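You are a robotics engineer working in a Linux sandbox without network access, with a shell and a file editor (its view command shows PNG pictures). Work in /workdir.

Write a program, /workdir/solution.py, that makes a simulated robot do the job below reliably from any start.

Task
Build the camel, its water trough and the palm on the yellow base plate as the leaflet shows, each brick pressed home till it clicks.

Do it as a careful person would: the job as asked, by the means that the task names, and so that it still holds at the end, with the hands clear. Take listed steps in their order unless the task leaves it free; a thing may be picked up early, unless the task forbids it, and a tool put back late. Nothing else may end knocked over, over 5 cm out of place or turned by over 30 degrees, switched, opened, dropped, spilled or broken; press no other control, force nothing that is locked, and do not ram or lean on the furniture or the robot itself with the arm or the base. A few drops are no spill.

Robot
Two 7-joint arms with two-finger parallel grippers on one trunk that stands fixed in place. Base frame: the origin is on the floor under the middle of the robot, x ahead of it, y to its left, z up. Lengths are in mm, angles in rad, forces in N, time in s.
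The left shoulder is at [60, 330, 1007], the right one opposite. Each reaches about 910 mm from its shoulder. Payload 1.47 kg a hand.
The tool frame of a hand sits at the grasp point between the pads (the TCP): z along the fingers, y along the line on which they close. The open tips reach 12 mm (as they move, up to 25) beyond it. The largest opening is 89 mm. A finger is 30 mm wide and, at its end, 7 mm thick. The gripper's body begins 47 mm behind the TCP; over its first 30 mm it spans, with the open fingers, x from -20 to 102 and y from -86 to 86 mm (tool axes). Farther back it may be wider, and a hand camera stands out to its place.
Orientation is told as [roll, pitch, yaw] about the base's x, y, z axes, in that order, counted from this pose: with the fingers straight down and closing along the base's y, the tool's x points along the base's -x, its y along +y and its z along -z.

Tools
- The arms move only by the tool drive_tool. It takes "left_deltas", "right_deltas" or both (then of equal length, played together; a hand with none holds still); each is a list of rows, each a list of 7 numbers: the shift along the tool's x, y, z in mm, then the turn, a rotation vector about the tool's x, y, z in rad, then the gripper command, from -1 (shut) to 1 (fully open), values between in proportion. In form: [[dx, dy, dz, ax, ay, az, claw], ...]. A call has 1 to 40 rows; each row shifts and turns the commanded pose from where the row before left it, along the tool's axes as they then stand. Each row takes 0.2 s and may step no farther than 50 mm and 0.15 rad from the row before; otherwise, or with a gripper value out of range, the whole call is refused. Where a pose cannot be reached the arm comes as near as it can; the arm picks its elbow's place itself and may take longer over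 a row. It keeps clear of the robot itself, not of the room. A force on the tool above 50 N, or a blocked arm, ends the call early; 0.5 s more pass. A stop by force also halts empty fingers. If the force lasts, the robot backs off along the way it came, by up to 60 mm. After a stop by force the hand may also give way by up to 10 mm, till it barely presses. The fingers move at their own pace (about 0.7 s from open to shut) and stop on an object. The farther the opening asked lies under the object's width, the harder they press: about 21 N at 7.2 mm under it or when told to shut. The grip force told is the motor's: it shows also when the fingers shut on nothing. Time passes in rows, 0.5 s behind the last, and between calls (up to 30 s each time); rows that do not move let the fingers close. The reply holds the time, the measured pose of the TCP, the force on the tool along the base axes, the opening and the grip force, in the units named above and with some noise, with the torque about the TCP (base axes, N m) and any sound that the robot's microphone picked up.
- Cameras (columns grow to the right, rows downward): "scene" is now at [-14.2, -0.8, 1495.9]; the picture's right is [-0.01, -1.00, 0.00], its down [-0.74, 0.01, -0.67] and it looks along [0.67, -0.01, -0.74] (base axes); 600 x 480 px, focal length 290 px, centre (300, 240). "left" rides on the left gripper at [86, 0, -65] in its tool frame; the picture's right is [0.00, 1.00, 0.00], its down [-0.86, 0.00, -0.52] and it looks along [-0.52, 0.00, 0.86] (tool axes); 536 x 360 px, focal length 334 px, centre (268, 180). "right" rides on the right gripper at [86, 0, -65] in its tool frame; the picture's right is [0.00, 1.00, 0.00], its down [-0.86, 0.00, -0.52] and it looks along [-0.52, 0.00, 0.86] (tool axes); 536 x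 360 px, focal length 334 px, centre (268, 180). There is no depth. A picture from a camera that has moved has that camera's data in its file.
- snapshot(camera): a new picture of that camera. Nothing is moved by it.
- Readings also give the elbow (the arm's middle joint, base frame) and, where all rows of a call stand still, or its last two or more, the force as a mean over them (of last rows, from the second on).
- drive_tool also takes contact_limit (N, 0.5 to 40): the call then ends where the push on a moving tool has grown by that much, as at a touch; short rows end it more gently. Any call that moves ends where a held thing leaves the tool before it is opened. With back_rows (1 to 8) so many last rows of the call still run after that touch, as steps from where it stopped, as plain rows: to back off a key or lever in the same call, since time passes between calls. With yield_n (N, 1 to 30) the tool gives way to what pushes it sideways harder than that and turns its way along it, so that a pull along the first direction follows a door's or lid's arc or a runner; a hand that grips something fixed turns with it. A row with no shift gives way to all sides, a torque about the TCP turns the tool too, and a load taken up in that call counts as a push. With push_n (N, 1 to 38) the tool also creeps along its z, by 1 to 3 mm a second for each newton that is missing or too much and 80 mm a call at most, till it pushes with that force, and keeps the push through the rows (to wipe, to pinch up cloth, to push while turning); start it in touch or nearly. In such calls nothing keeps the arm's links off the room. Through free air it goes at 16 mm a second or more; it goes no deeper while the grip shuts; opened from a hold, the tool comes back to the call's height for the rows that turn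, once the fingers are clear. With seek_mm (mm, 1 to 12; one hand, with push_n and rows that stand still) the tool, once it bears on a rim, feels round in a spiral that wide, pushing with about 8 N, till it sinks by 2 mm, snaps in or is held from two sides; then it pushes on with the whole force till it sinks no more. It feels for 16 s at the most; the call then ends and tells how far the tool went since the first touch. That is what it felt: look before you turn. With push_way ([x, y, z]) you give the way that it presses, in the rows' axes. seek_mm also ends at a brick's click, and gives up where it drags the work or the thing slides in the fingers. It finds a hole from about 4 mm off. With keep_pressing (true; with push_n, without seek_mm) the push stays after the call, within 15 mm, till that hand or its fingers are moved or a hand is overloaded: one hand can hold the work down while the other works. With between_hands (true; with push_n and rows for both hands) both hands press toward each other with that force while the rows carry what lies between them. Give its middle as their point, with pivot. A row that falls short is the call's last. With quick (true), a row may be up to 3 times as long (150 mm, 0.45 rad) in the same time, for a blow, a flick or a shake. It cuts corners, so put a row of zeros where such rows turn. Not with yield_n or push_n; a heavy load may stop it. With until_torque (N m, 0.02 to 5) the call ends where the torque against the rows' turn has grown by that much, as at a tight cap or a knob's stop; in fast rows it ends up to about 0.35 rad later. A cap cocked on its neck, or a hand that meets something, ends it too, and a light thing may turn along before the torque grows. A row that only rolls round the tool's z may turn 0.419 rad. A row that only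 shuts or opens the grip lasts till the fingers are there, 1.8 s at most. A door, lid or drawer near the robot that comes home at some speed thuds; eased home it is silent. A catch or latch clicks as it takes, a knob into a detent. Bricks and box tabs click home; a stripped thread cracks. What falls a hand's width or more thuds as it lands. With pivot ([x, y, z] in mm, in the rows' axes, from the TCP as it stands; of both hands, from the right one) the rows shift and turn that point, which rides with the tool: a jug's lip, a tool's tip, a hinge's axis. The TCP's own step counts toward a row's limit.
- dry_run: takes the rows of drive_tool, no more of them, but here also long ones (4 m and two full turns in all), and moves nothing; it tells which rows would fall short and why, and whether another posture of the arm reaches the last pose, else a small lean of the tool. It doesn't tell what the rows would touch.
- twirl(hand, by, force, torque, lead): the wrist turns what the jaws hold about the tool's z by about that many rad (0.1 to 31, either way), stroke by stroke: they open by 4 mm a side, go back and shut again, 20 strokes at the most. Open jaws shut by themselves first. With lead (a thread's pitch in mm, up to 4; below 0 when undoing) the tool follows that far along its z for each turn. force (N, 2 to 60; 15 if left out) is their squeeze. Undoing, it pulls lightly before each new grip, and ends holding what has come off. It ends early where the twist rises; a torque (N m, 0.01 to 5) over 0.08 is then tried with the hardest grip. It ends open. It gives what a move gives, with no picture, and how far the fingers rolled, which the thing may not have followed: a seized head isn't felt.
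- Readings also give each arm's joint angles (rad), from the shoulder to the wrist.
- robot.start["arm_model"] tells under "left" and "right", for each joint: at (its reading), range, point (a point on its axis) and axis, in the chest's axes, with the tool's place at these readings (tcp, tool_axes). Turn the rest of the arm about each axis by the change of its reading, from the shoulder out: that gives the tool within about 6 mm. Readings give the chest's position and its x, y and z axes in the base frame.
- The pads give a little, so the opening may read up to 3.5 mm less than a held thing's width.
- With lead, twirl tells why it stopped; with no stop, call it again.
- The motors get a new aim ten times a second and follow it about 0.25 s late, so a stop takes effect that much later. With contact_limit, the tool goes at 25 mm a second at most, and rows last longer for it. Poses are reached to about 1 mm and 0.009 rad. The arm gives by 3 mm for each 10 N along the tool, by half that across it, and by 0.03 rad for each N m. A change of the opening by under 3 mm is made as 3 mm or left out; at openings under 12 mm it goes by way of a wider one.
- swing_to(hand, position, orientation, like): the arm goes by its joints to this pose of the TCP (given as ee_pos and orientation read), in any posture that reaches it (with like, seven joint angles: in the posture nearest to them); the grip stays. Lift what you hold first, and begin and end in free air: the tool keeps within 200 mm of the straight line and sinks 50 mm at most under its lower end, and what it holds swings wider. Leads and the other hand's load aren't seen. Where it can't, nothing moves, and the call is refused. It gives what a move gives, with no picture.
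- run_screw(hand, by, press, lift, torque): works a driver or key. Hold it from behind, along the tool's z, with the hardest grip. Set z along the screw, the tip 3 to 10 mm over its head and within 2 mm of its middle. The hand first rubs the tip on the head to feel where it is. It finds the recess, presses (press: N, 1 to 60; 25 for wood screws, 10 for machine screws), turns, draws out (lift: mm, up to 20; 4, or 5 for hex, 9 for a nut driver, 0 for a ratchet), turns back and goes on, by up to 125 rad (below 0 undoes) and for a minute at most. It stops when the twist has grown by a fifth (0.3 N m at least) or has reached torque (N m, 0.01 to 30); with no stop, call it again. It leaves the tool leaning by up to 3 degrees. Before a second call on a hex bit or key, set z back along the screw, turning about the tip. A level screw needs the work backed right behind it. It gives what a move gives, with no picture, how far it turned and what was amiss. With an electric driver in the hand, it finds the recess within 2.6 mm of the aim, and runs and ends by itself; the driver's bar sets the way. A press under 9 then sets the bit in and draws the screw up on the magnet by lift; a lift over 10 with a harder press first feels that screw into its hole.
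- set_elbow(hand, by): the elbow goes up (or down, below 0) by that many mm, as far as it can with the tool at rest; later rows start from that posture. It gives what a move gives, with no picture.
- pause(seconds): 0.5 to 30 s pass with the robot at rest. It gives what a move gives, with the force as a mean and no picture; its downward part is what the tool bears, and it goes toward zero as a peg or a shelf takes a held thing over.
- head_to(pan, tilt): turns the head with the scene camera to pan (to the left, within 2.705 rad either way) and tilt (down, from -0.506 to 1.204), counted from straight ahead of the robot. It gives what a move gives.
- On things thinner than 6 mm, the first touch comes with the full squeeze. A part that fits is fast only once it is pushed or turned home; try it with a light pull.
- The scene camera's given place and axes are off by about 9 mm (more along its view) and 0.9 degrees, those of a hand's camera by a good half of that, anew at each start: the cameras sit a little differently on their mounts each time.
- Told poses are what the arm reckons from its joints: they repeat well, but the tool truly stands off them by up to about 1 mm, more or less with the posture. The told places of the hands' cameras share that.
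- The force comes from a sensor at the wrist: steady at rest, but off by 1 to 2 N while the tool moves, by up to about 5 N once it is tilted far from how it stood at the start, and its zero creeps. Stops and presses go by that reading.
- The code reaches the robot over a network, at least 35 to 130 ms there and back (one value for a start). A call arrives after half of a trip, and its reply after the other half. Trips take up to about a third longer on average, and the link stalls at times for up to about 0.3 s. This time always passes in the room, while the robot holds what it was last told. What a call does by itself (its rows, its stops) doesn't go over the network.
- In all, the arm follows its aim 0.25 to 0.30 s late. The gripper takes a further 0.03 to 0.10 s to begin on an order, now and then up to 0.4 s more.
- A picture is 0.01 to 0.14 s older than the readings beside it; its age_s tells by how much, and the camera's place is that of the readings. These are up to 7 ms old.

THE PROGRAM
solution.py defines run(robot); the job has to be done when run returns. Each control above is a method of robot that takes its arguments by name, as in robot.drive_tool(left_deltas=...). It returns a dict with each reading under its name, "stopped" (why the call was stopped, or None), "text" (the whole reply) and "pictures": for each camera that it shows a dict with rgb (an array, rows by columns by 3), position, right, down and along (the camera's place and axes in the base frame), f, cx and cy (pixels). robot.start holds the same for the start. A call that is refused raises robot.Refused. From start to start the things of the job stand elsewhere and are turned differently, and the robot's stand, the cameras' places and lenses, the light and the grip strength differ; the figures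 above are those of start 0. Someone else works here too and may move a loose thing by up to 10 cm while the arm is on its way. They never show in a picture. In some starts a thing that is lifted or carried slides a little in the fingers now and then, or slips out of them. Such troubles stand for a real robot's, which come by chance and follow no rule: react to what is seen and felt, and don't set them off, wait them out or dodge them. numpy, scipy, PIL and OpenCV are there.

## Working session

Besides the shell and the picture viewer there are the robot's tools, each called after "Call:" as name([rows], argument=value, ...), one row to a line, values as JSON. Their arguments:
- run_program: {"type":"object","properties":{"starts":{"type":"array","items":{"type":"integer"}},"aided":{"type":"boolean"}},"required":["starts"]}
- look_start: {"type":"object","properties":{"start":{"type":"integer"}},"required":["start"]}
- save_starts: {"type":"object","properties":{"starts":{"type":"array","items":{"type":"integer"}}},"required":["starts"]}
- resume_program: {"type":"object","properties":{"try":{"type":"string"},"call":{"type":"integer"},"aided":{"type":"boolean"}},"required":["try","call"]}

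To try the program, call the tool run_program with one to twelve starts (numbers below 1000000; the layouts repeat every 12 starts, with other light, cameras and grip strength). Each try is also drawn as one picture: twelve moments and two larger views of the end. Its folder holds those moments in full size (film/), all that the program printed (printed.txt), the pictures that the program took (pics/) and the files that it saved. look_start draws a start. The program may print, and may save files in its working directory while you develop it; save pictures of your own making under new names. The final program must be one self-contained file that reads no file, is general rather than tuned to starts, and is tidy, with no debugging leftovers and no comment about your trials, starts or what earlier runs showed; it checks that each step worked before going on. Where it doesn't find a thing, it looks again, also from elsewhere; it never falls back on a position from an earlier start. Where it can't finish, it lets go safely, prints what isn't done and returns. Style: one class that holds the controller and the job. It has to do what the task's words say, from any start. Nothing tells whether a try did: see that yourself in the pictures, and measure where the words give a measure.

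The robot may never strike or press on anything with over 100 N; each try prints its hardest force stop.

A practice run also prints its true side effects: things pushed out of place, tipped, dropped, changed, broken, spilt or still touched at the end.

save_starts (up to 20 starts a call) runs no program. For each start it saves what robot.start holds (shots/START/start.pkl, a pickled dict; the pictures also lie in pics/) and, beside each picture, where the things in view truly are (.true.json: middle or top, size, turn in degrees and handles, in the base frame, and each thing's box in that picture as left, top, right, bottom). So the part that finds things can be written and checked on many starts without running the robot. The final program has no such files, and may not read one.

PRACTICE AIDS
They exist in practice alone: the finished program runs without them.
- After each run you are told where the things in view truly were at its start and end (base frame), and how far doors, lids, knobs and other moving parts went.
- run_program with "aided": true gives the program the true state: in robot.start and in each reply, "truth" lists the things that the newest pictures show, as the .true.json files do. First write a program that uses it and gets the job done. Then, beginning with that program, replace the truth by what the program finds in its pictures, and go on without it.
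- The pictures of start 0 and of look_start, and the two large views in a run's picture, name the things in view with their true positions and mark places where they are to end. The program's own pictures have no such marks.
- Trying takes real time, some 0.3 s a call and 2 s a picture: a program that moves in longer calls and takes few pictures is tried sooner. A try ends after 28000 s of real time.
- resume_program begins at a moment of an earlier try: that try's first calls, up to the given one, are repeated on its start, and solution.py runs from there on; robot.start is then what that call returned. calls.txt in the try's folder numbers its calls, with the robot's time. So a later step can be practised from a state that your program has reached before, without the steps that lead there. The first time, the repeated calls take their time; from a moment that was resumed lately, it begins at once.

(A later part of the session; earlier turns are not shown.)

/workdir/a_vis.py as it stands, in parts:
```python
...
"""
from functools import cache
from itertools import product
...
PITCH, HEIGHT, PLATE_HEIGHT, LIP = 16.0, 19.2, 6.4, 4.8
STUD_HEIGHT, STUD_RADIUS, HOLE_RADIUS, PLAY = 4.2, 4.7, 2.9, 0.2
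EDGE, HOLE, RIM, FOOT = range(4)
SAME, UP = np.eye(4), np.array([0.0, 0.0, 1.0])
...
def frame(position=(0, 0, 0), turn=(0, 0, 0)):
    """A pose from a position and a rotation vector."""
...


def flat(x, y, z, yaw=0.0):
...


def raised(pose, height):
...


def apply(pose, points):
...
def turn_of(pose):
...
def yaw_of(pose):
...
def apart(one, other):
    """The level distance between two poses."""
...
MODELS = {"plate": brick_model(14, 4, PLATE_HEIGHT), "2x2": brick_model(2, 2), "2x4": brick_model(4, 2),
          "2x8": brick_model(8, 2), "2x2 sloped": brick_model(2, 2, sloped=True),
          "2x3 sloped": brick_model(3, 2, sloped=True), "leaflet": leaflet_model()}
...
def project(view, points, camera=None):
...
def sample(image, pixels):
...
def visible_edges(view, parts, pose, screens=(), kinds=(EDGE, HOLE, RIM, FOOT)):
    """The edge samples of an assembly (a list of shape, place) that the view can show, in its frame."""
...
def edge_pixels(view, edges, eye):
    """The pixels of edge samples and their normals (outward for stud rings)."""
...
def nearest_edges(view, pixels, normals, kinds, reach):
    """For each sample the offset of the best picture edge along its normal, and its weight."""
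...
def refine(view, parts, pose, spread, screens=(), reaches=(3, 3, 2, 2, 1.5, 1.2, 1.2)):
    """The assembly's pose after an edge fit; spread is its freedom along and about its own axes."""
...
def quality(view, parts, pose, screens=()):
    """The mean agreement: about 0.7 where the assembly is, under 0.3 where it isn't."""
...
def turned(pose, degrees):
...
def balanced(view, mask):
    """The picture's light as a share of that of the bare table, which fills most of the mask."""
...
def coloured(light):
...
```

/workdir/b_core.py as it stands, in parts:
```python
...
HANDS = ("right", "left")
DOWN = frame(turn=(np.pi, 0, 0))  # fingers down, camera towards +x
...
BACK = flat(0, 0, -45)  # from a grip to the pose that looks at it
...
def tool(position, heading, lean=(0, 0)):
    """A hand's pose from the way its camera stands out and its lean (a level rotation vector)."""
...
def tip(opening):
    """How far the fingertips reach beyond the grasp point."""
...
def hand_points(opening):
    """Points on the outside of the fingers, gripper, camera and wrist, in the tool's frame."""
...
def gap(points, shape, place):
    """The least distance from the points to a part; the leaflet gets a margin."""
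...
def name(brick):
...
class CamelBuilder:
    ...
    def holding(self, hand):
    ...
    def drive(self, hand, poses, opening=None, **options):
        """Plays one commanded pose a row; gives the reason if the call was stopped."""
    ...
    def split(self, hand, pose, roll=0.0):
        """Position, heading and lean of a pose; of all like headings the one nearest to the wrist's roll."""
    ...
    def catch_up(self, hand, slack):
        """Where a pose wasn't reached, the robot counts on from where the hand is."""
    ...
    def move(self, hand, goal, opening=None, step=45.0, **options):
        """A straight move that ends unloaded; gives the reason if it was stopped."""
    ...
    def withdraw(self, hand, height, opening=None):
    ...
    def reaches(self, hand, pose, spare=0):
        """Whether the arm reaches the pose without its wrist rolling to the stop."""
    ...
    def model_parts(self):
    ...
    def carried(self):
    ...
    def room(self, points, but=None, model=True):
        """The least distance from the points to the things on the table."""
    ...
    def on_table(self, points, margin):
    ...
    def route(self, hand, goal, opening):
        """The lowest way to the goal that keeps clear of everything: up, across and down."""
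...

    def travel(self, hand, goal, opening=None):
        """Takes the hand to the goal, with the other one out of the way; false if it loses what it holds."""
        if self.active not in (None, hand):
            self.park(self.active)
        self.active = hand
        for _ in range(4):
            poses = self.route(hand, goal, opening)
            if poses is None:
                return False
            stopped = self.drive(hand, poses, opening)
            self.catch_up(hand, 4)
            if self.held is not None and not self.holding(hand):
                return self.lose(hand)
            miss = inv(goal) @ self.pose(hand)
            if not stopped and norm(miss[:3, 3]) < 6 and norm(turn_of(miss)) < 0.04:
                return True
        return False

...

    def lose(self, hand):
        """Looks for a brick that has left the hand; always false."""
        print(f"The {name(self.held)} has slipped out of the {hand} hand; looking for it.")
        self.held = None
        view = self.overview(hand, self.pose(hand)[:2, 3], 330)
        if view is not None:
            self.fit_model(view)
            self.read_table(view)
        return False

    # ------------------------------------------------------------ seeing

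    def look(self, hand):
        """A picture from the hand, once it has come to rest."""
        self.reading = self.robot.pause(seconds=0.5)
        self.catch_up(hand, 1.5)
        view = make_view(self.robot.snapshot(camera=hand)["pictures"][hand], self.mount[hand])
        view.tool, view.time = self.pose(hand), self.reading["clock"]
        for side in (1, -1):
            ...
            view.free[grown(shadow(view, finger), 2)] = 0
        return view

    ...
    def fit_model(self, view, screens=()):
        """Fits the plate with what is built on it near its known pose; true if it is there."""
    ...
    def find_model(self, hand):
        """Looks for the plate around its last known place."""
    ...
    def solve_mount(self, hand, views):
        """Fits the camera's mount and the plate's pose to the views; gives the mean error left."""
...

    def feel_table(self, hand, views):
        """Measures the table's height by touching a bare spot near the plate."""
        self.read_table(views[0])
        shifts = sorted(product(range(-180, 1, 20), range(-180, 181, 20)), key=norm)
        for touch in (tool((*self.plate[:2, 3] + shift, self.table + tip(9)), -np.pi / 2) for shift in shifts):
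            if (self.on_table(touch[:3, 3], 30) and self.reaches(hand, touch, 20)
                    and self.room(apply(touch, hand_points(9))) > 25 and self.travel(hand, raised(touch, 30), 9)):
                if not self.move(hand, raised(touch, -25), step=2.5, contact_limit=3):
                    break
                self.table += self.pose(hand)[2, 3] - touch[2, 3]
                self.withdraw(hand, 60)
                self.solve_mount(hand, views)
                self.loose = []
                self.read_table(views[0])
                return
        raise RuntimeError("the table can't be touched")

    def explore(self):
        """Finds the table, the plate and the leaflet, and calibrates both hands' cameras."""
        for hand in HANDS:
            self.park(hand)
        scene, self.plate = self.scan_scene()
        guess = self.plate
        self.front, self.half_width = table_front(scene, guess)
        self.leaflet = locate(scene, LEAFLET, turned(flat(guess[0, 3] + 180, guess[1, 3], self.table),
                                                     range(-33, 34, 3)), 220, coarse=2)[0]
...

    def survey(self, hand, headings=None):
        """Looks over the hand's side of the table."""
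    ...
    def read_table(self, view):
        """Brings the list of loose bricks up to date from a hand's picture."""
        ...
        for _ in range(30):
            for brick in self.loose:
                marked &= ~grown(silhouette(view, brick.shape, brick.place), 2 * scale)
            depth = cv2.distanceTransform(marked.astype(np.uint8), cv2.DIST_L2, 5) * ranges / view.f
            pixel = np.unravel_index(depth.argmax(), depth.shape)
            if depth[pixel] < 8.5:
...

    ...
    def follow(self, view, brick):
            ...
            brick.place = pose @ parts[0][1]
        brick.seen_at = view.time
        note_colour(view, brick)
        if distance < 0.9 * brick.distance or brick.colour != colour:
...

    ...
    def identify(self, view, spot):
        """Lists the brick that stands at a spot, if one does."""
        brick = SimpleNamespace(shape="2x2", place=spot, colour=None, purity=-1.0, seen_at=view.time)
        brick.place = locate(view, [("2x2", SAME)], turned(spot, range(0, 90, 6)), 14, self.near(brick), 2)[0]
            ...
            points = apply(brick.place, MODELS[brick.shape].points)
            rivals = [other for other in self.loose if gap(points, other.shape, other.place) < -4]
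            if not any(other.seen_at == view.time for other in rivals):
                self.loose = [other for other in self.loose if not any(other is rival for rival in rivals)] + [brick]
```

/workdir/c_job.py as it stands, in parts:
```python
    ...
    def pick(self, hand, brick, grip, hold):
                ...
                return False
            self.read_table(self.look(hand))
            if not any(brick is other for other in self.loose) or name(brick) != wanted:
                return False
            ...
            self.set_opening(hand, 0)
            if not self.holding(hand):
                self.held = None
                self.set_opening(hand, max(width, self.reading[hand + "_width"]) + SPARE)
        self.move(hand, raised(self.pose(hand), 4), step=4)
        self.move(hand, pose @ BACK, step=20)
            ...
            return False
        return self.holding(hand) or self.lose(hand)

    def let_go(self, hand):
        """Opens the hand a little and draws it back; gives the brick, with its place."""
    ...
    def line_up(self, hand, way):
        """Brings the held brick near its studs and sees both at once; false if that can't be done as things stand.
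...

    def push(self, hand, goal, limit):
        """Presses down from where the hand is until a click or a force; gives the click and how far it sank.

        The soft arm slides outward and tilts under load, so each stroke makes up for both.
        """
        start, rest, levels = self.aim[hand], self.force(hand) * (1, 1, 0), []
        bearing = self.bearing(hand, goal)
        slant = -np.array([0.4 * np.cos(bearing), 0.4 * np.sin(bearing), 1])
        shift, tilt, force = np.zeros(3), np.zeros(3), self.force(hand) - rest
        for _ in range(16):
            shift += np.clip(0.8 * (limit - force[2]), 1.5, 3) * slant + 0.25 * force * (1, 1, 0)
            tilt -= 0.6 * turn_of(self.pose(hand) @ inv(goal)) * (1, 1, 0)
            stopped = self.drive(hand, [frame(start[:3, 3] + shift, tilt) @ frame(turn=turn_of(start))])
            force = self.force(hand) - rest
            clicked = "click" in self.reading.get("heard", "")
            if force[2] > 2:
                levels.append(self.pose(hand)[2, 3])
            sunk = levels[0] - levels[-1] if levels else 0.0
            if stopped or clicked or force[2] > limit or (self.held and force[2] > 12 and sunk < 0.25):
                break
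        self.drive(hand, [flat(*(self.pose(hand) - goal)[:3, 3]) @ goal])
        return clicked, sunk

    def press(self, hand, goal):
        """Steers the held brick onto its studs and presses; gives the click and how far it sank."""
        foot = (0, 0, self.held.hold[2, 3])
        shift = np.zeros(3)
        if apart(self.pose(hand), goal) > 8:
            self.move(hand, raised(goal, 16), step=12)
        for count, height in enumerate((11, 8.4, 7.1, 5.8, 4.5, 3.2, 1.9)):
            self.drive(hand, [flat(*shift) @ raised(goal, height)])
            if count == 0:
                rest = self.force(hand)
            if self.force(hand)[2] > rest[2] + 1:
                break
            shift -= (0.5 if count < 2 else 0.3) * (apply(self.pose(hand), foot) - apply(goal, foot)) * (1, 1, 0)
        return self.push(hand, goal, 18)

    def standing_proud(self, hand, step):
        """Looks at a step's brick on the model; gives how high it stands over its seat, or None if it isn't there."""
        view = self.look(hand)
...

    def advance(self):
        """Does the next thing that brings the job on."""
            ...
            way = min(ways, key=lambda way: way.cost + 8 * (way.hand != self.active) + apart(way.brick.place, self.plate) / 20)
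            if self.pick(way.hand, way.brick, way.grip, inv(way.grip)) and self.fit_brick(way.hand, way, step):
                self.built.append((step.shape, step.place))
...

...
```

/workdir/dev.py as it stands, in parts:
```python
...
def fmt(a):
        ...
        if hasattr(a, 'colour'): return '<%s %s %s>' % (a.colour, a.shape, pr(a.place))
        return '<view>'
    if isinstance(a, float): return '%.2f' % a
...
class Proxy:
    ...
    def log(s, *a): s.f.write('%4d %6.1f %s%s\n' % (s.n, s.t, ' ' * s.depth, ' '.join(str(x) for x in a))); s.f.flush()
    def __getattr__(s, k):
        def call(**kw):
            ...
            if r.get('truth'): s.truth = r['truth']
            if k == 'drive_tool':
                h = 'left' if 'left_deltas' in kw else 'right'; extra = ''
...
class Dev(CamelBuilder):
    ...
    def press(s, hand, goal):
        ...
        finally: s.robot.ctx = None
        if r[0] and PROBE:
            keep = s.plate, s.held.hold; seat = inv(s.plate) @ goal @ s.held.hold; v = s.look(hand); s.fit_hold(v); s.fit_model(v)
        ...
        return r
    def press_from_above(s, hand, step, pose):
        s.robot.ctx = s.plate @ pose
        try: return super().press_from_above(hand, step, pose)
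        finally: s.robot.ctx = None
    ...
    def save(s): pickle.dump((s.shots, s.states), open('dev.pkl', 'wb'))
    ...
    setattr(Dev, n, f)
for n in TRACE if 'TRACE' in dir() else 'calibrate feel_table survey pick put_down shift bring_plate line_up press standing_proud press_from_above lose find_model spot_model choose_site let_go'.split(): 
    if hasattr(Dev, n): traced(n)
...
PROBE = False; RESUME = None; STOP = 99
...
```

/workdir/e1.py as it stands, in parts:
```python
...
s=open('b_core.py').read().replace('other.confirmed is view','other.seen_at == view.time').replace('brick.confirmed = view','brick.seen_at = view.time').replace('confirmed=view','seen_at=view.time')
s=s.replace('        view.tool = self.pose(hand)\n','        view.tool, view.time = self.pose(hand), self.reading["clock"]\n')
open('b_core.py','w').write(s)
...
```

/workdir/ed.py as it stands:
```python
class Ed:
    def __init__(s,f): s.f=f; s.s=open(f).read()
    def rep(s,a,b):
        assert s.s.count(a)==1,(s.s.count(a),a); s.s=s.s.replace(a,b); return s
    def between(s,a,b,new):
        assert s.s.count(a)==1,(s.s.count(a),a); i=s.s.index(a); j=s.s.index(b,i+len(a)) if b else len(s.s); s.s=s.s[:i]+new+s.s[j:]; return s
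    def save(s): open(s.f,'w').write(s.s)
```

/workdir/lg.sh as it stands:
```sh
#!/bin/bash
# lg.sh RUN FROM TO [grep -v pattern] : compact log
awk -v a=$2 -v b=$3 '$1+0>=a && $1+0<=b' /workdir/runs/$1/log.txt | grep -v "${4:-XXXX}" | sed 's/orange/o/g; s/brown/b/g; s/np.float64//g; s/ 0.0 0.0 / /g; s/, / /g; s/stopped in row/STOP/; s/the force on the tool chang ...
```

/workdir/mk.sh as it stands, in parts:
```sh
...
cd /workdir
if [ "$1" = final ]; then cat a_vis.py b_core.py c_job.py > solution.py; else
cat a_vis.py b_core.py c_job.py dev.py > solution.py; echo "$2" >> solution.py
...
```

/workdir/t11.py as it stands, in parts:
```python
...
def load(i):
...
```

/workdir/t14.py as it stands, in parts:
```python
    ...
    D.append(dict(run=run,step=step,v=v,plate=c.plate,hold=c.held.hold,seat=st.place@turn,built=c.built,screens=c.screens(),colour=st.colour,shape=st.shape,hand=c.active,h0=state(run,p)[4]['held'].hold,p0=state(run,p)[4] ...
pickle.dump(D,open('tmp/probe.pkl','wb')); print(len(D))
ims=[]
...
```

View /workdir/tmp/m.png

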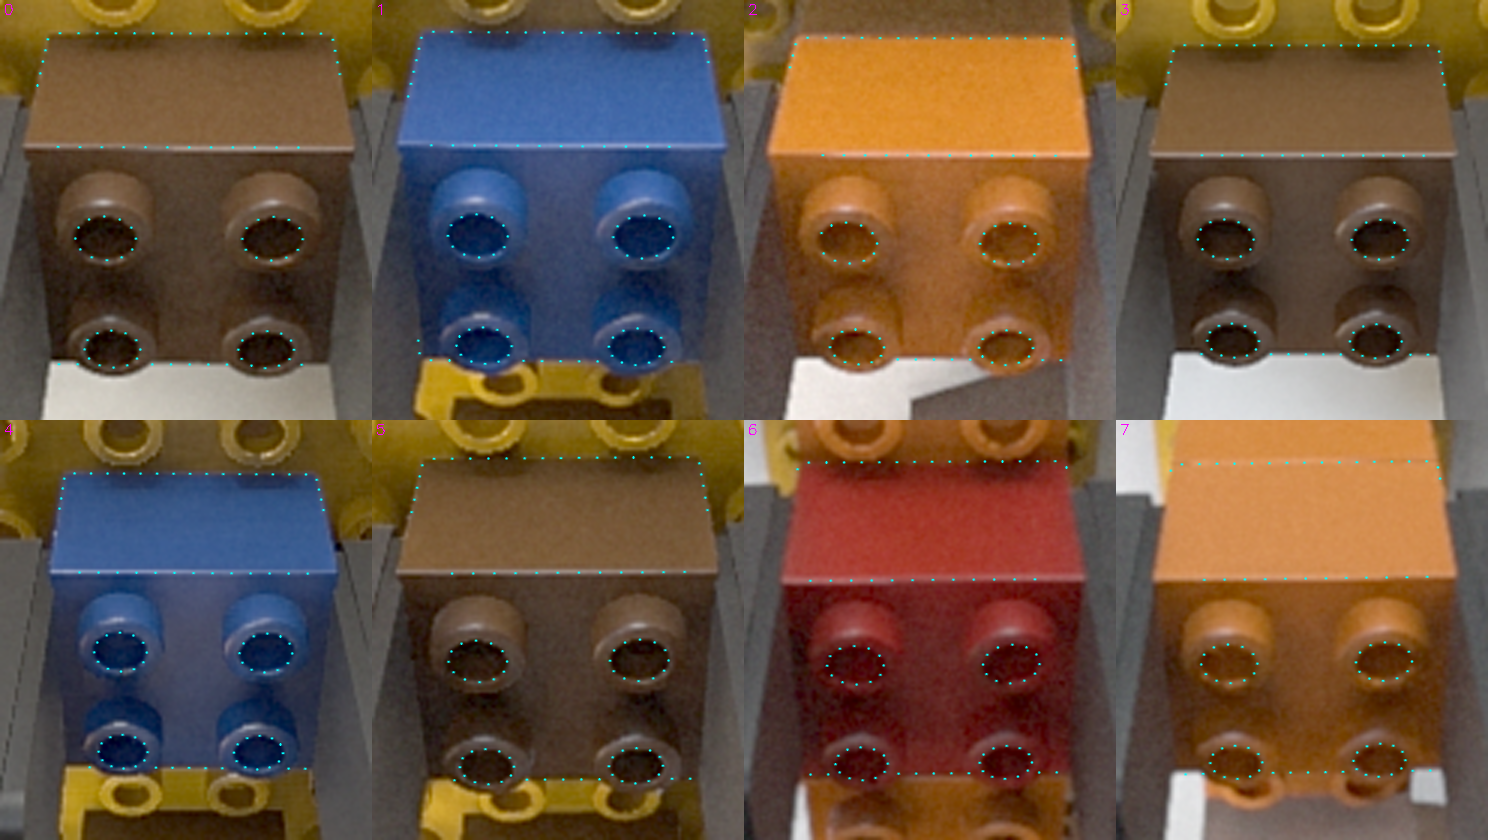

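```bash
cd /workdir && cat > t15.py <<'E'
from dbg import *
D=pickle.load(open('tmp/probe.pkl','rb'))
R=[]
for d in D:
    if d['shape']!='2x2': continue
    v=d['v']; keep=v.free; v.free=np.ones_like(keep)
    pose=d['plate']@d['seat']
    # brick frame turned so that +x faces the camera
    pose=max(turned(pose,(0,90,180,270)),key=lambda p:apply(inv(p),v.camera[:3,3])[0])
    e=visible_edges(v,[('2x2',SAME)],pose,kinds=(EDGE,HOLE)); px,n=edge_pixels(v,e,inv(pose)@v.camera)
    o,w=nearest_edges(v,px,n,e.kinds,1.2); P=e.points; v.free=keep
    def g(m,way):
        s=np.sign((n*way).sum(1)); return np.median((o*s)[m&(w>.3)]) if (m&(w>.3)).sum()>2 else np.nan
    E_=e.kinds==EDGE; down=np.array([0,1.]); out=np.c_[np.sign(px[:,0]-px[:,0].mean()),np.zeros(len(px))]
    hor=abs(e.tangents[:,1])>.9
    r=[g(E_&hor&(P[:,2]<1),down),g(E_&hor&(P[:,2]>1)&(P[:,0]>0),down),g(E_&hor&(P[:,0]<0),down),g(E_&(abs(e.tangents[:,2])>.9),out),g(E_&(abs(e.tangents[:,0])>.9),out)]
    for front in (1,-1):
        m=(e.kinds==HOLE)&(P[:,0]*front>0); A=np.c_[n[:,1],n[:,0]*out[:,0],n[:,0],np.ones(len(n))][m]*w[m,None]
        r+=list(np.linalg.lstsq(A,o[m]*w[m],rcond=None)[0][[0,1,3]])
    R.append(r+[d['step']])
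R=np.array(R)
print('px offsets (down / outward): botfront topfront back vert side | front hole down,out,rad | back hole down,out,rad')
for nm,m in (('L0',np.isin(R[:,-1],(1,2,3,14))),('L1',np.isin(R[:,-1],(4,5))),('hi',np.isin(R[:,-1],(8,10,11,12))),('palm',R[:,-1]>14)):
    print(nm,m.sum(),np.nanmean(R[m,:-1],0),np.nanstd(R[m,:-1],0))
E
python t15.py 2>/dev/null
```

```text
px offsets (down / outward): botfront topfront back vert side | front hole down,out,rad | back hole down,out,rad
L0 23 [ 0.68  0.64  0.24 -0.29 -0.93 -0.08 -0.12  0.05 -0.38  0.04  0.3 ] [0.28 0.56 0.24 0.26 0.23 0.42 0.14 0.17 0.39 0.17 0.21]
L1 16 [ 0.46  0.68 -0.04 -0.45 -1.18 -0.2  -0.11 -0.03 -0.19 -0.15 -0.01] [0.23 0.35 0.34 0.47 0.18 0.51 0.14 0.29 0.45 0.16 0.23]
hi 5 [-0.54  0.56  0.45 -1.21 -1.03 -0.41 -0.17 -0.1  -0.46  0.09  0.13] [0.65 0.27 0.6  0.19 0.22 0.23 0.12 0.18 0.1  0.15 0.18]
palm 4 [ 0.03  0.65  0.6  -0.18 -0.62 -0.49 -0.07  0.28 -0.28  0.32  0.41] [0.66 0.24 0.27 0.46 0.26 0.35 0.09 0.26 0.23 0.14 0.17]
```

```bash
cd /workdir && ./lg.sh 013_start5 402 428 XXX 120 | sed 's/ J .*//' | cut -d' ' -f2,4-
```

```text
402 . r 1 REL[-0.22 -0.18 -4.2 -0.12 -0.27 0.16] F [0.1 -0.1 0.1] M [0.02 0.02 -0.04] w 31.6 g 27.7 
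403 . r 1 REL[-0.19 -0.28 -3.5 -0.12 -0.27 0.16] F [0.3 -0.1 0.2] M [0.04 -0.01 -0.03] w 31.6 g 27.8 
404 . r 1 REL[0.21 0.03 -3.11 0.05 -0.33 0.1] F [0.9 0.6 3.2] M [0.05 0.01 -0.04] w 31.6 g 27.8 
405 . r 1 REL[0.01 0.22 -2.71 0.39 -0.1 0.1] F [1.4 0.8 6.5] M [0.07 -0.01 -0.04] w 31.6 g 28.2 
406 . r 1 REL[0.34 0.13 -1.72 -0.12 -0.04 0.1] F [-0.1 0.4 9.7] M [0.06 0.01 -0.04] w 31.6 g 28.3 
407 . r 1 REL[0.18 0.32 -0.01 0.05 -0.16 0.1] F [1.6 1.2 10.0] M [0.06 -0.01 -0.05] w 31.6 g 28.1 
408 . r 1 REL[0.28 0.52 0.09 0.16 -0.16 0.1] F [2.8 2.4 13.2] M [-0.04 0.09 -0.03] w 31.6 g 27.6 
409 . r 1 REL[0.28 0.52 0.09 0.28 -0.16 0.1] F [0.9 0.8 17.5] M [-0.04 0.15 -0.03] w 31.6 g 28.1 
410 . r 1 REL[0.28 0.52 0.19 0.33 -0.16 0.1] F [0.0 0.2 18.8] M [-0.05 0.15 -0.03] w 31.6 g 27.7 
411 . r 1 REL[0.6 -0.37 -0.22 -0.24 0.18 0.1] F [0.1 0.0 0.1] M [-0.06 0.01 -0.02] w 31.6 g 27.3 
411 < press (False 3.30)
411 > let_go right
413 < let_go <o 2x2 sloped [596.28 41.57 804.42 -0.32 -0.19 -88.29]>
413 > standing_proud right <o 2x2 sloped [-16.0 0.0 64.0 0.0]>
415 LOOK right [597.1 38.3 880.8 179.2 1.6 -88.5]
415 model True [596.64 25.39 740.15 -0.04 -0.0 -88.25] q 0.62
415 < standing_proud 0.29
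415 > press_from_above right <o 2x2 sloped [-16.0 0.0 64.0 0.0]> [-15.0 0.0 93.0 180.0 0.0 0.0]
416 . r 1 REL[-0.08 -0.82 -35.16 -0.24 -0.12 0.25] F [0.1 0.0 0.0] M [0.01 0.02 -0.03] w 9.2 g 0.0 
417 . r 6 REL[-0.57 -1.15 -20.06 -0.24 -0.12 0.25] F [0.2 -0.1 0.2] M [0.02 0.03 -0.03] w 9.2 g 0.1 
418 . r 1 REL[0.21 -0.52 -19.55 -0.01 -0.29 0.25] F [0.8 0.6 3.6] M [0.1 0.05 -0.03] w 8.8 g 0.0 
419 . r 1 REL[-0.2 -0.34 -19.35 0.16 -0.23 0.25] F [0.4 0.3 5.5] M [0.1 0.05 -0.04] w 8.8 g 0.1 click 
420 . r 1 REL[0.03 -1.23 -19.96 -0.19 0.17 0.25] F [0.3 -0.1 0.1] M [0.02 0.04 -0.03] w 9.2 g 0.0 
421 . r 2 REL[0.63 -1.29 -45.56 -0.19 -0.29 0.25] F [0.1 -0.2 -0.1] M [0.02 0.02 -0.02] w 9.2 g 0.0 
421 < press_from_above True
421 > standing_proud right <o 2x2 sloped [-16.0 0.0 64.0 0.0]>
423 LOOK right [597.6 39.9 878.5 179.77 0.29 -88.5]
423 model True [596.62 25.05 740.7 -0.09 -0.01 -88.24] q 0.58
423 < standing_proud 0.41
423 == ADVANCE step 10 white 2x2 brick cpu 81
423 > pick right <white 2x2 [702.63 -436.1 740.16 73.23]> [0.0 0.0 29.0 180.0 0.0 180.0] [0.0 -0.0 29.0 180.0 0.0
426 LOOK right [702.8 -436.3 813.5 179.6 0.0 -106.83]
```

```bash
cd /workdir && cat > e2.py <<'E'
from ed import Ed
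b=Ed('b_core.py')
b.between('    def travel(self','    def lose(self','''    def approach(self, hand, goal, opening=None):
        """Follows the route to the goal; true once there, None if there is no route or the brick is lost."""
        for _ in range(3):
            poses = self.route(hand, goal, opening)
            if poses is None:
                return None
            stopped = self.drive(hand, poses, opening)
            self.catch_up(hand, 4)
            if self.held is not None and not self.holding(hand):
                return self.lose(hand)
            miss = inv(goal) @ self.pose(hand)
            if not stopped and norm(miss[:3, 3]) < 6 and norm(turn_of(miss)) < 0.04:
                return True
        return False

    def travel(self, hand, goal, opening=None):
        """Takes the hand to the goal, with the other one out of the way; true once it is there."""
        if self.active not in (None, hand):
            self.park(self.active)
        self.active = hand
        there = self.approach(hand, goal, opening)
        if there is False and self.park(hand) is not None:
            self.active = hand
            there = self.approach(hand, goal, opening)
        return bool(there)

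    def park(self, hand):
        """Takes the hand up and to its side, and raises its elbow again if that has wandered."""
        side = np.sign(self.shoulder[hand][1])
        goal = tool(self.shoulder[hand] + (500, side * 170, -15), -np.pi / 2)
        self.active = hand
        there = self.approach(hand, goal)
        joints = self.reading[hand + "_joint angles"]
        if there is not None and (joints[1] < 0.1 or abs(joints[2]) > 0.6) and apart(goal, self.pose(hand)) < 100:
            angles = Rotation.from_matrix((goal @ frame(turn=(0, np.pi, 0)))[:3, :3]).as_euler("xyz")
            with suppress(self.robot.Refused):
                self.reading = self.robot.swing_to(hand=hand, position=goal[:3, 3].tolist(), orientation=angles.tolist(),
                                                   like=[-0.3, 0.4, 0, 1.4, 0, 1.3, -1.5 * side])
                self.aim[hand] = goal
                self.catch_up(hand, 4)
        if self.held is None:
            self.active = None
        return there

''')
b.rep('''        """Looks for a brick that has left the hand; always false."""''','''        """Looks for a brick that has left the hand."""''').rep('''            self.read_table(view)
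        return False

    # ------------------------------------------------------------ seeing''','''            self.read_table(view)

    # ------------------------------------------------------------ seeing''')
b.between('    def feel_table(self','    def explore(self','''    def feel_table(self, hand, views):
        """Measures the table's height by touching a spot near the plate, which a look then shows to be bare."""
        view, shifts = views[0], sorted(product(range(-180, 1, 20), range(-180, 181, 20)), key=norm)
        for _ in range(3):
            self.read_table(view)
            touches = (tool((*self.plate[:2, 3] + shift, self.table + tip(9)), -np.pi / 2) for shift in shifts)
            touch = next((pose for pose in touches if self.on_table(pose[:3, 3], 30) and self.reaches(hand, pose, 20)
                          and self.room(apply(pose, hand_points(9))) > 25), None)
            if touch is None or not self.travel(hand, raised(touch, 40), 9):
                break
            touched = self.move(hand, raised(touch, -25), step=2.5, contact_limit=3)
            error = self.pose(hand)[2, 3] - touch[2, 3]
            self.withdraw(hand, 60)
            view = self.look(hand)
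            spots = project(view, apply(touch, list(product(range(-16, 17, 4), range(-12, 13, 4), [tip(9)]))))
            if touched and coloured(sample(balanced(view, view.free > 0), spots)).mean() < 0.05:
                self.table += error
                self.solve_mount(hand, views)
                self.loose = []
                self.read_table(views[0])
                return
            view = self.find_model(hand)
        raise RuntimeError("the table's height can't be felt")

''')
b.rep('''            rivals = [other for other in self.loose if gap(points, other.shape, other.place) < -4]
            if not any(other.seen_at == view.time for other in rivals):
                self.loose = [other for other in self.loose if not any(other is rival for rival in rivals)] + [brick]''',
'''            if all(gap(points, *part) > -4 for part in self.screens()):
                self.loose.append(brick)''').rep('        brick.seen_at = view.time\n','').rep(', seen_at=view.time','').rep('view.tool, view.time = self.pose(hand), self.reading["clock"]','view.tool = self.pose(hand)')
b.save()
Ed('a_vis.py').rep('from functools import cache','from contextlib import suppress\nfrom functools import cache').save()
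c=Ed('c_job.py')
c.rep('''            self.read_table(self.look(hand))
            if not any(brick''','''            brick.distance = np.inf
            self.read_table(self.look(hand))
            if not any(brick''').rep('''        return self.holding(hand) or self.lose(hand)
''','''        if not self.holding(hand):
            self.lose(hand)
        return self.held is not None
''').rep('''                if not self.holding(hand):
                    return self.lose(hand)
                self.withdraw(hand, 30)''','''                if not self.holding(hand):
                    self.lose(hand)
                    return False
                self.withdraw(hand, 30)''')
c.between('    def push(self','    def advance(self','''    def push(self, hand, goal, limit):
        """Presses down from where the hand is until a click or a force.

        The soft arm slides outward and tilts under load, so each stroke makes up for both.
        Gives the click, how far the brick sank, and its last height over the goal.
        """
        start, rest, levels = self.aim[hand], self.force(hand) * (1, 1, 0), []
        bearing = self.bearing(hand, goal)
        slant = -np.array([0.35 * np.cos(bearing), 0.35 * np.sin(bearing), 1])
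        shift, tilt, force = np.zeros(3), np.zeros(3), self.force(hand) - rest
        for _ in range(16):
            shift += np.clip(0.8 * (limit - force[2]), 1.5, 3) * slant + 0.25 * force * (1, 1, 0)
            tilt -= 0.6 * turn_of(self.pose(hand) @ inv(goal)) * (1, 1, 0)
            stopped = self.drive(hand, [frame(start[:3, 3] + shift, tilt) @ frame(turn=turn_of(start))])
            force, level = self.force(hand) - rest, self.pose(hand)[2, 3] - goal[2, 3]
            clicked = "click" in self.reading.get("heard", "")
            if force[2] > 2:
                levels.append(level)
            sunk = levels[0] - level if levels else 0.0
            if stopped or clicked or force[2] > limit or (self.held and force[2] > 13 and sunk < 0.25):
                break
        self.drive(hand, [flat(*(self.pose(hand) - goal)[:3, 3]) @ goal])
        return SimpleNamespace(clicked=clicked or "click" in self.reading.get("heard", ""), sunk=sunk, level=level)

    def press(self, hand, goal):
        """Steers the held brick onto its studs and presses; None if it meets something on the way."""
        foot, shift, rest = (0, 0, self.held.hold[2, 3]), np.zeros(3), self.force(hand)[2]
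        if apart(self.pose(hand), goal) > 8 and self.move(hand, raised(goal, 16), step=12, contact_limit=5):
            return None
        for height in (11, 8.4, 7.1, 5.8, 4.5, 3.2, 1.9):
            self.drive(hand, [flat(*shift) @ raised(goal, height)])
            push, miss = self.force(hand)[2] - rest, apply(self.pose(hand), foot) - apply(goal, foot)
            if miss[2] > 7 and push > 3 or not self.holding(hand):
                return None
            if miss[2] < 5.5 and push > 1.2:
                break
            shift -= (0.5 if height > 8 else 0.3) * miss * (1, 1, 0)
        return self.push(hand, goal, 18)

    def hangs_on(self, hand, way):
        """Whether the model has come up with the lifted brick, which then is part way on its studs."""
        view, fits = self.look(hand), []
        lifted = view.tool @ self.held.hold
        for pose in (self.plate, lifted @ inv(raised(way.seat, 3))):
            pose = refine(view, self.built, pose, (2, 2, 2, 0.02, 0.02, 0.02), self.carried())
            fits.append((quality(view, self.built, pose, self.carried()), (inv(pose @ way.seat) @ lifted)[2, 3]))
        score, height = max(fits)
        return score > 0.4 and height < 6

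    def seat_brick(self, hand, way):
        """Presses the held brick onto its studs; gives what the last press showed, or None if it won't go on.

        The picture tells least about the brick's distance from the camera. Where the brick comes to
        rest on top of the studs, the height of that touch tells the rest.
        """
        nearer = 0.6
        for nudge in ((0, 0), (0, 0), (-0.4, 0), (0.4, 0), (0, 0.5), (0, -0.5)):
            if not self.line_up(hand, way):
                return None
            sight = (86, 0, -50) - self.held.hold[:3, 3]
            sight /= norm(sight)
            goal = self.plate @ flat(*nudge, 0) @ way.seat @ inv(flat(*nearer * sight) @ self.held.hold)
            result = self.press(hand, goal)
            if result is None:
                self.withdraw(hand, 25)
                return None
            if result.clicked or result.sunk > 0.5 or self.held.shape == "2x8":
                return result
            nearer = np.clip(nearer + (result.level - STUD_HEIGHT) / sight[2], -1, 2)
            resting = self.aim[hand]
            self.withdraw(hand, 7)
            if self.holding(hand) and self.hangs_on(hand, way):
                self.move(hand, resting, step=3, contact_limit=3)
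                return result
        return None

    def standing_proud(self, hand, brick, seat):
        """Finds a brick that was let go on the model; gives how high it stands over its seat, or None."""
        view = self.look(hand)
        if not self.fit_model(view, [(brick.shape, self.plate @ seat)]):
            self.find_model(hand)
            return None
        parts, seat, screens = [(brick.shape, SAME)], self.plate @ seat, self.model_parts()
        fits = [refine(view, parts, raised(seat, height), (1, 1, 1.5, 0.02, 0.02, 0.02), screens) for height in (0, 4)]
        score, brick.place = max(((quality(view, parts, pose, screens), pose) for pose in fits), key=lambda fit: fit[0])
        return apply(inv(seat) @ brick.place, MODELS[brick.shape].studs)[:, 2].max() - HEIGHT if score > 0.4 else None

    def press_from_above(self, hand, way):
        """Presses on a brick's studs with the fingers together; true at the click."""
        pose = self.plate @ way.seat @ way.grip
        goal = flat(*pose[:2, 3], (self.plate @ way.seat)[2, 3] + HEIGHT + STUD_HEIGHT + tip(9), yaw_of(pose)) @ DOWN
        self.move(hand, raised(goal, 15), 9)
        self.move(hand, goal, step=3, contact_limit=3)
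        clicked = self.push(hand, goal, 35).clicked
        self.move(hand, pose @ BACK, step=15)
        return clicked

    def fit_brick(self, hand, way):
        """Builds the held brick in; true once it has clicked and is seen to be home."""
        result = self.seat_brick(hand, way)
        if result is None:
            return False
        brick, clicked = self.let_go(hand), result.clicked
        for tries_left in (2, 1, 0):
            proud = self.standing_proud(hand, brick, way.seat)
            if proud is None:
                self.travel(hand, self.plate @ way.seat @ way.grip @ BACK)
            elif clicked and proud < 1.5:
                return True
            elif tries_left == 2 or tries_left and proud < 3:
                clicked |= self.press_from_above(hand, way)
        if clicked:
            raise RuntimeError(f"the {name(brick)} has clicked but doesn't sit right")
        self.loose.append(brick)
        return False

''')
c.rep('self.fit_brick(way.hand, way, step)','self.fit_brick(way.hand, way)').rep('''                for hand in HANDS:
                    self.survey(''','''                for brick in self.loose:
                    brick.distance = np.inf
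                for hand in HANDS:
                    self.survey(''')
c.save()
d=Ed('dev.py')
d.rep("if r[0] and PROBE","if r and r.clicked and PROBE").rep('''    def press_from_above(s, hand, step, pose):
        s.robot.ctx = s.plate @ pose
        try: return super().press_from_above(hand, step, pose)''','''    def press_from_above(s, hand, way):
        s.robot.ctx = s.plate @ way.seat @ way.grip
        try: return super().press_from_above(hand, way)''').rep("        return '<view>'","        if hasattr(a, 'clicked'): return '%s sunk %.1f level %.1f' % (a.clicked, a.sunk, a.level)\n        return '<view>'").rep("standing_proud press_from_above lose","hangs_on standing_proud press_from_above lose").rep("            if k == 'drive_tool':","            if k == 'swing_to': s.log('SWING', kw['hand'], r[kw['hand'] + '_joint angles'], r['text'][-150:].replace('\\n', ' '))\n            if k == 'drive_tool':")
d.save()
E
python e2.py && ./mk.sh dev "PROBE=False" && cat > sm.py <<'E'
"one line a start: what happened"
import sys,glob,re
for f in sorted(glob.glob(f'runs/{sys.argv[1]}_start*/log.txt'),key=lambda f:int(f.split('start')[1].split('/')[0])):
    L=open(f).read().split('\n'); out=[]; step=0
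    for l in L:
        w=l.split()
        if len(w)<4: continue
        if 'ADVANCE' in l: step=int(w[5])
        ev=None
        if '< press False' in l: ev='miss(%s,%s)'%(w[6],w[8])
        elif '> lose' in l: ev='LOSE@'+w[0]
        elif '> find_model' in l: ev='find@'+w[0]
        elif '< hangs_on True' in l: ev='HANG@'+w[0]
        elif '< press_from_above' in l: ev='above'+w[4][0]
        elif '> shift' in l: ev='sh'
        elif '> put_down' in l: ev='pd'
        elif '< pick False' in l: ev='PICKF@'+w[0]
        elif '< line_up False' in l: ev='LINEF@'+w[0]
        elif '> survey right' in l and step: ev='SURVEY@'+w[0]
        elif 'SWING' in l: ev='swing'
        elif 'TRAVEL FAILED' in l: ev='TRAVELF@'+w[0]
        elif '> bring_plate' in l: ev='bring'
        elif 'Traceback' in l: ev='CRASH'
        if ev: out.append((step,ev))
    s=''; last=None
    for st,ev in out[:70]: s+=(' | %d: '%st if st!=last else ' ')+ev; last=st
    print(f.split('/')[1][4:],'t',[l for l in L if l[:4].strip().isdigit()][-1].split()[1],'step',step,s.replace('sh pd','S'))
E
```

```text
1537 solution.py
```

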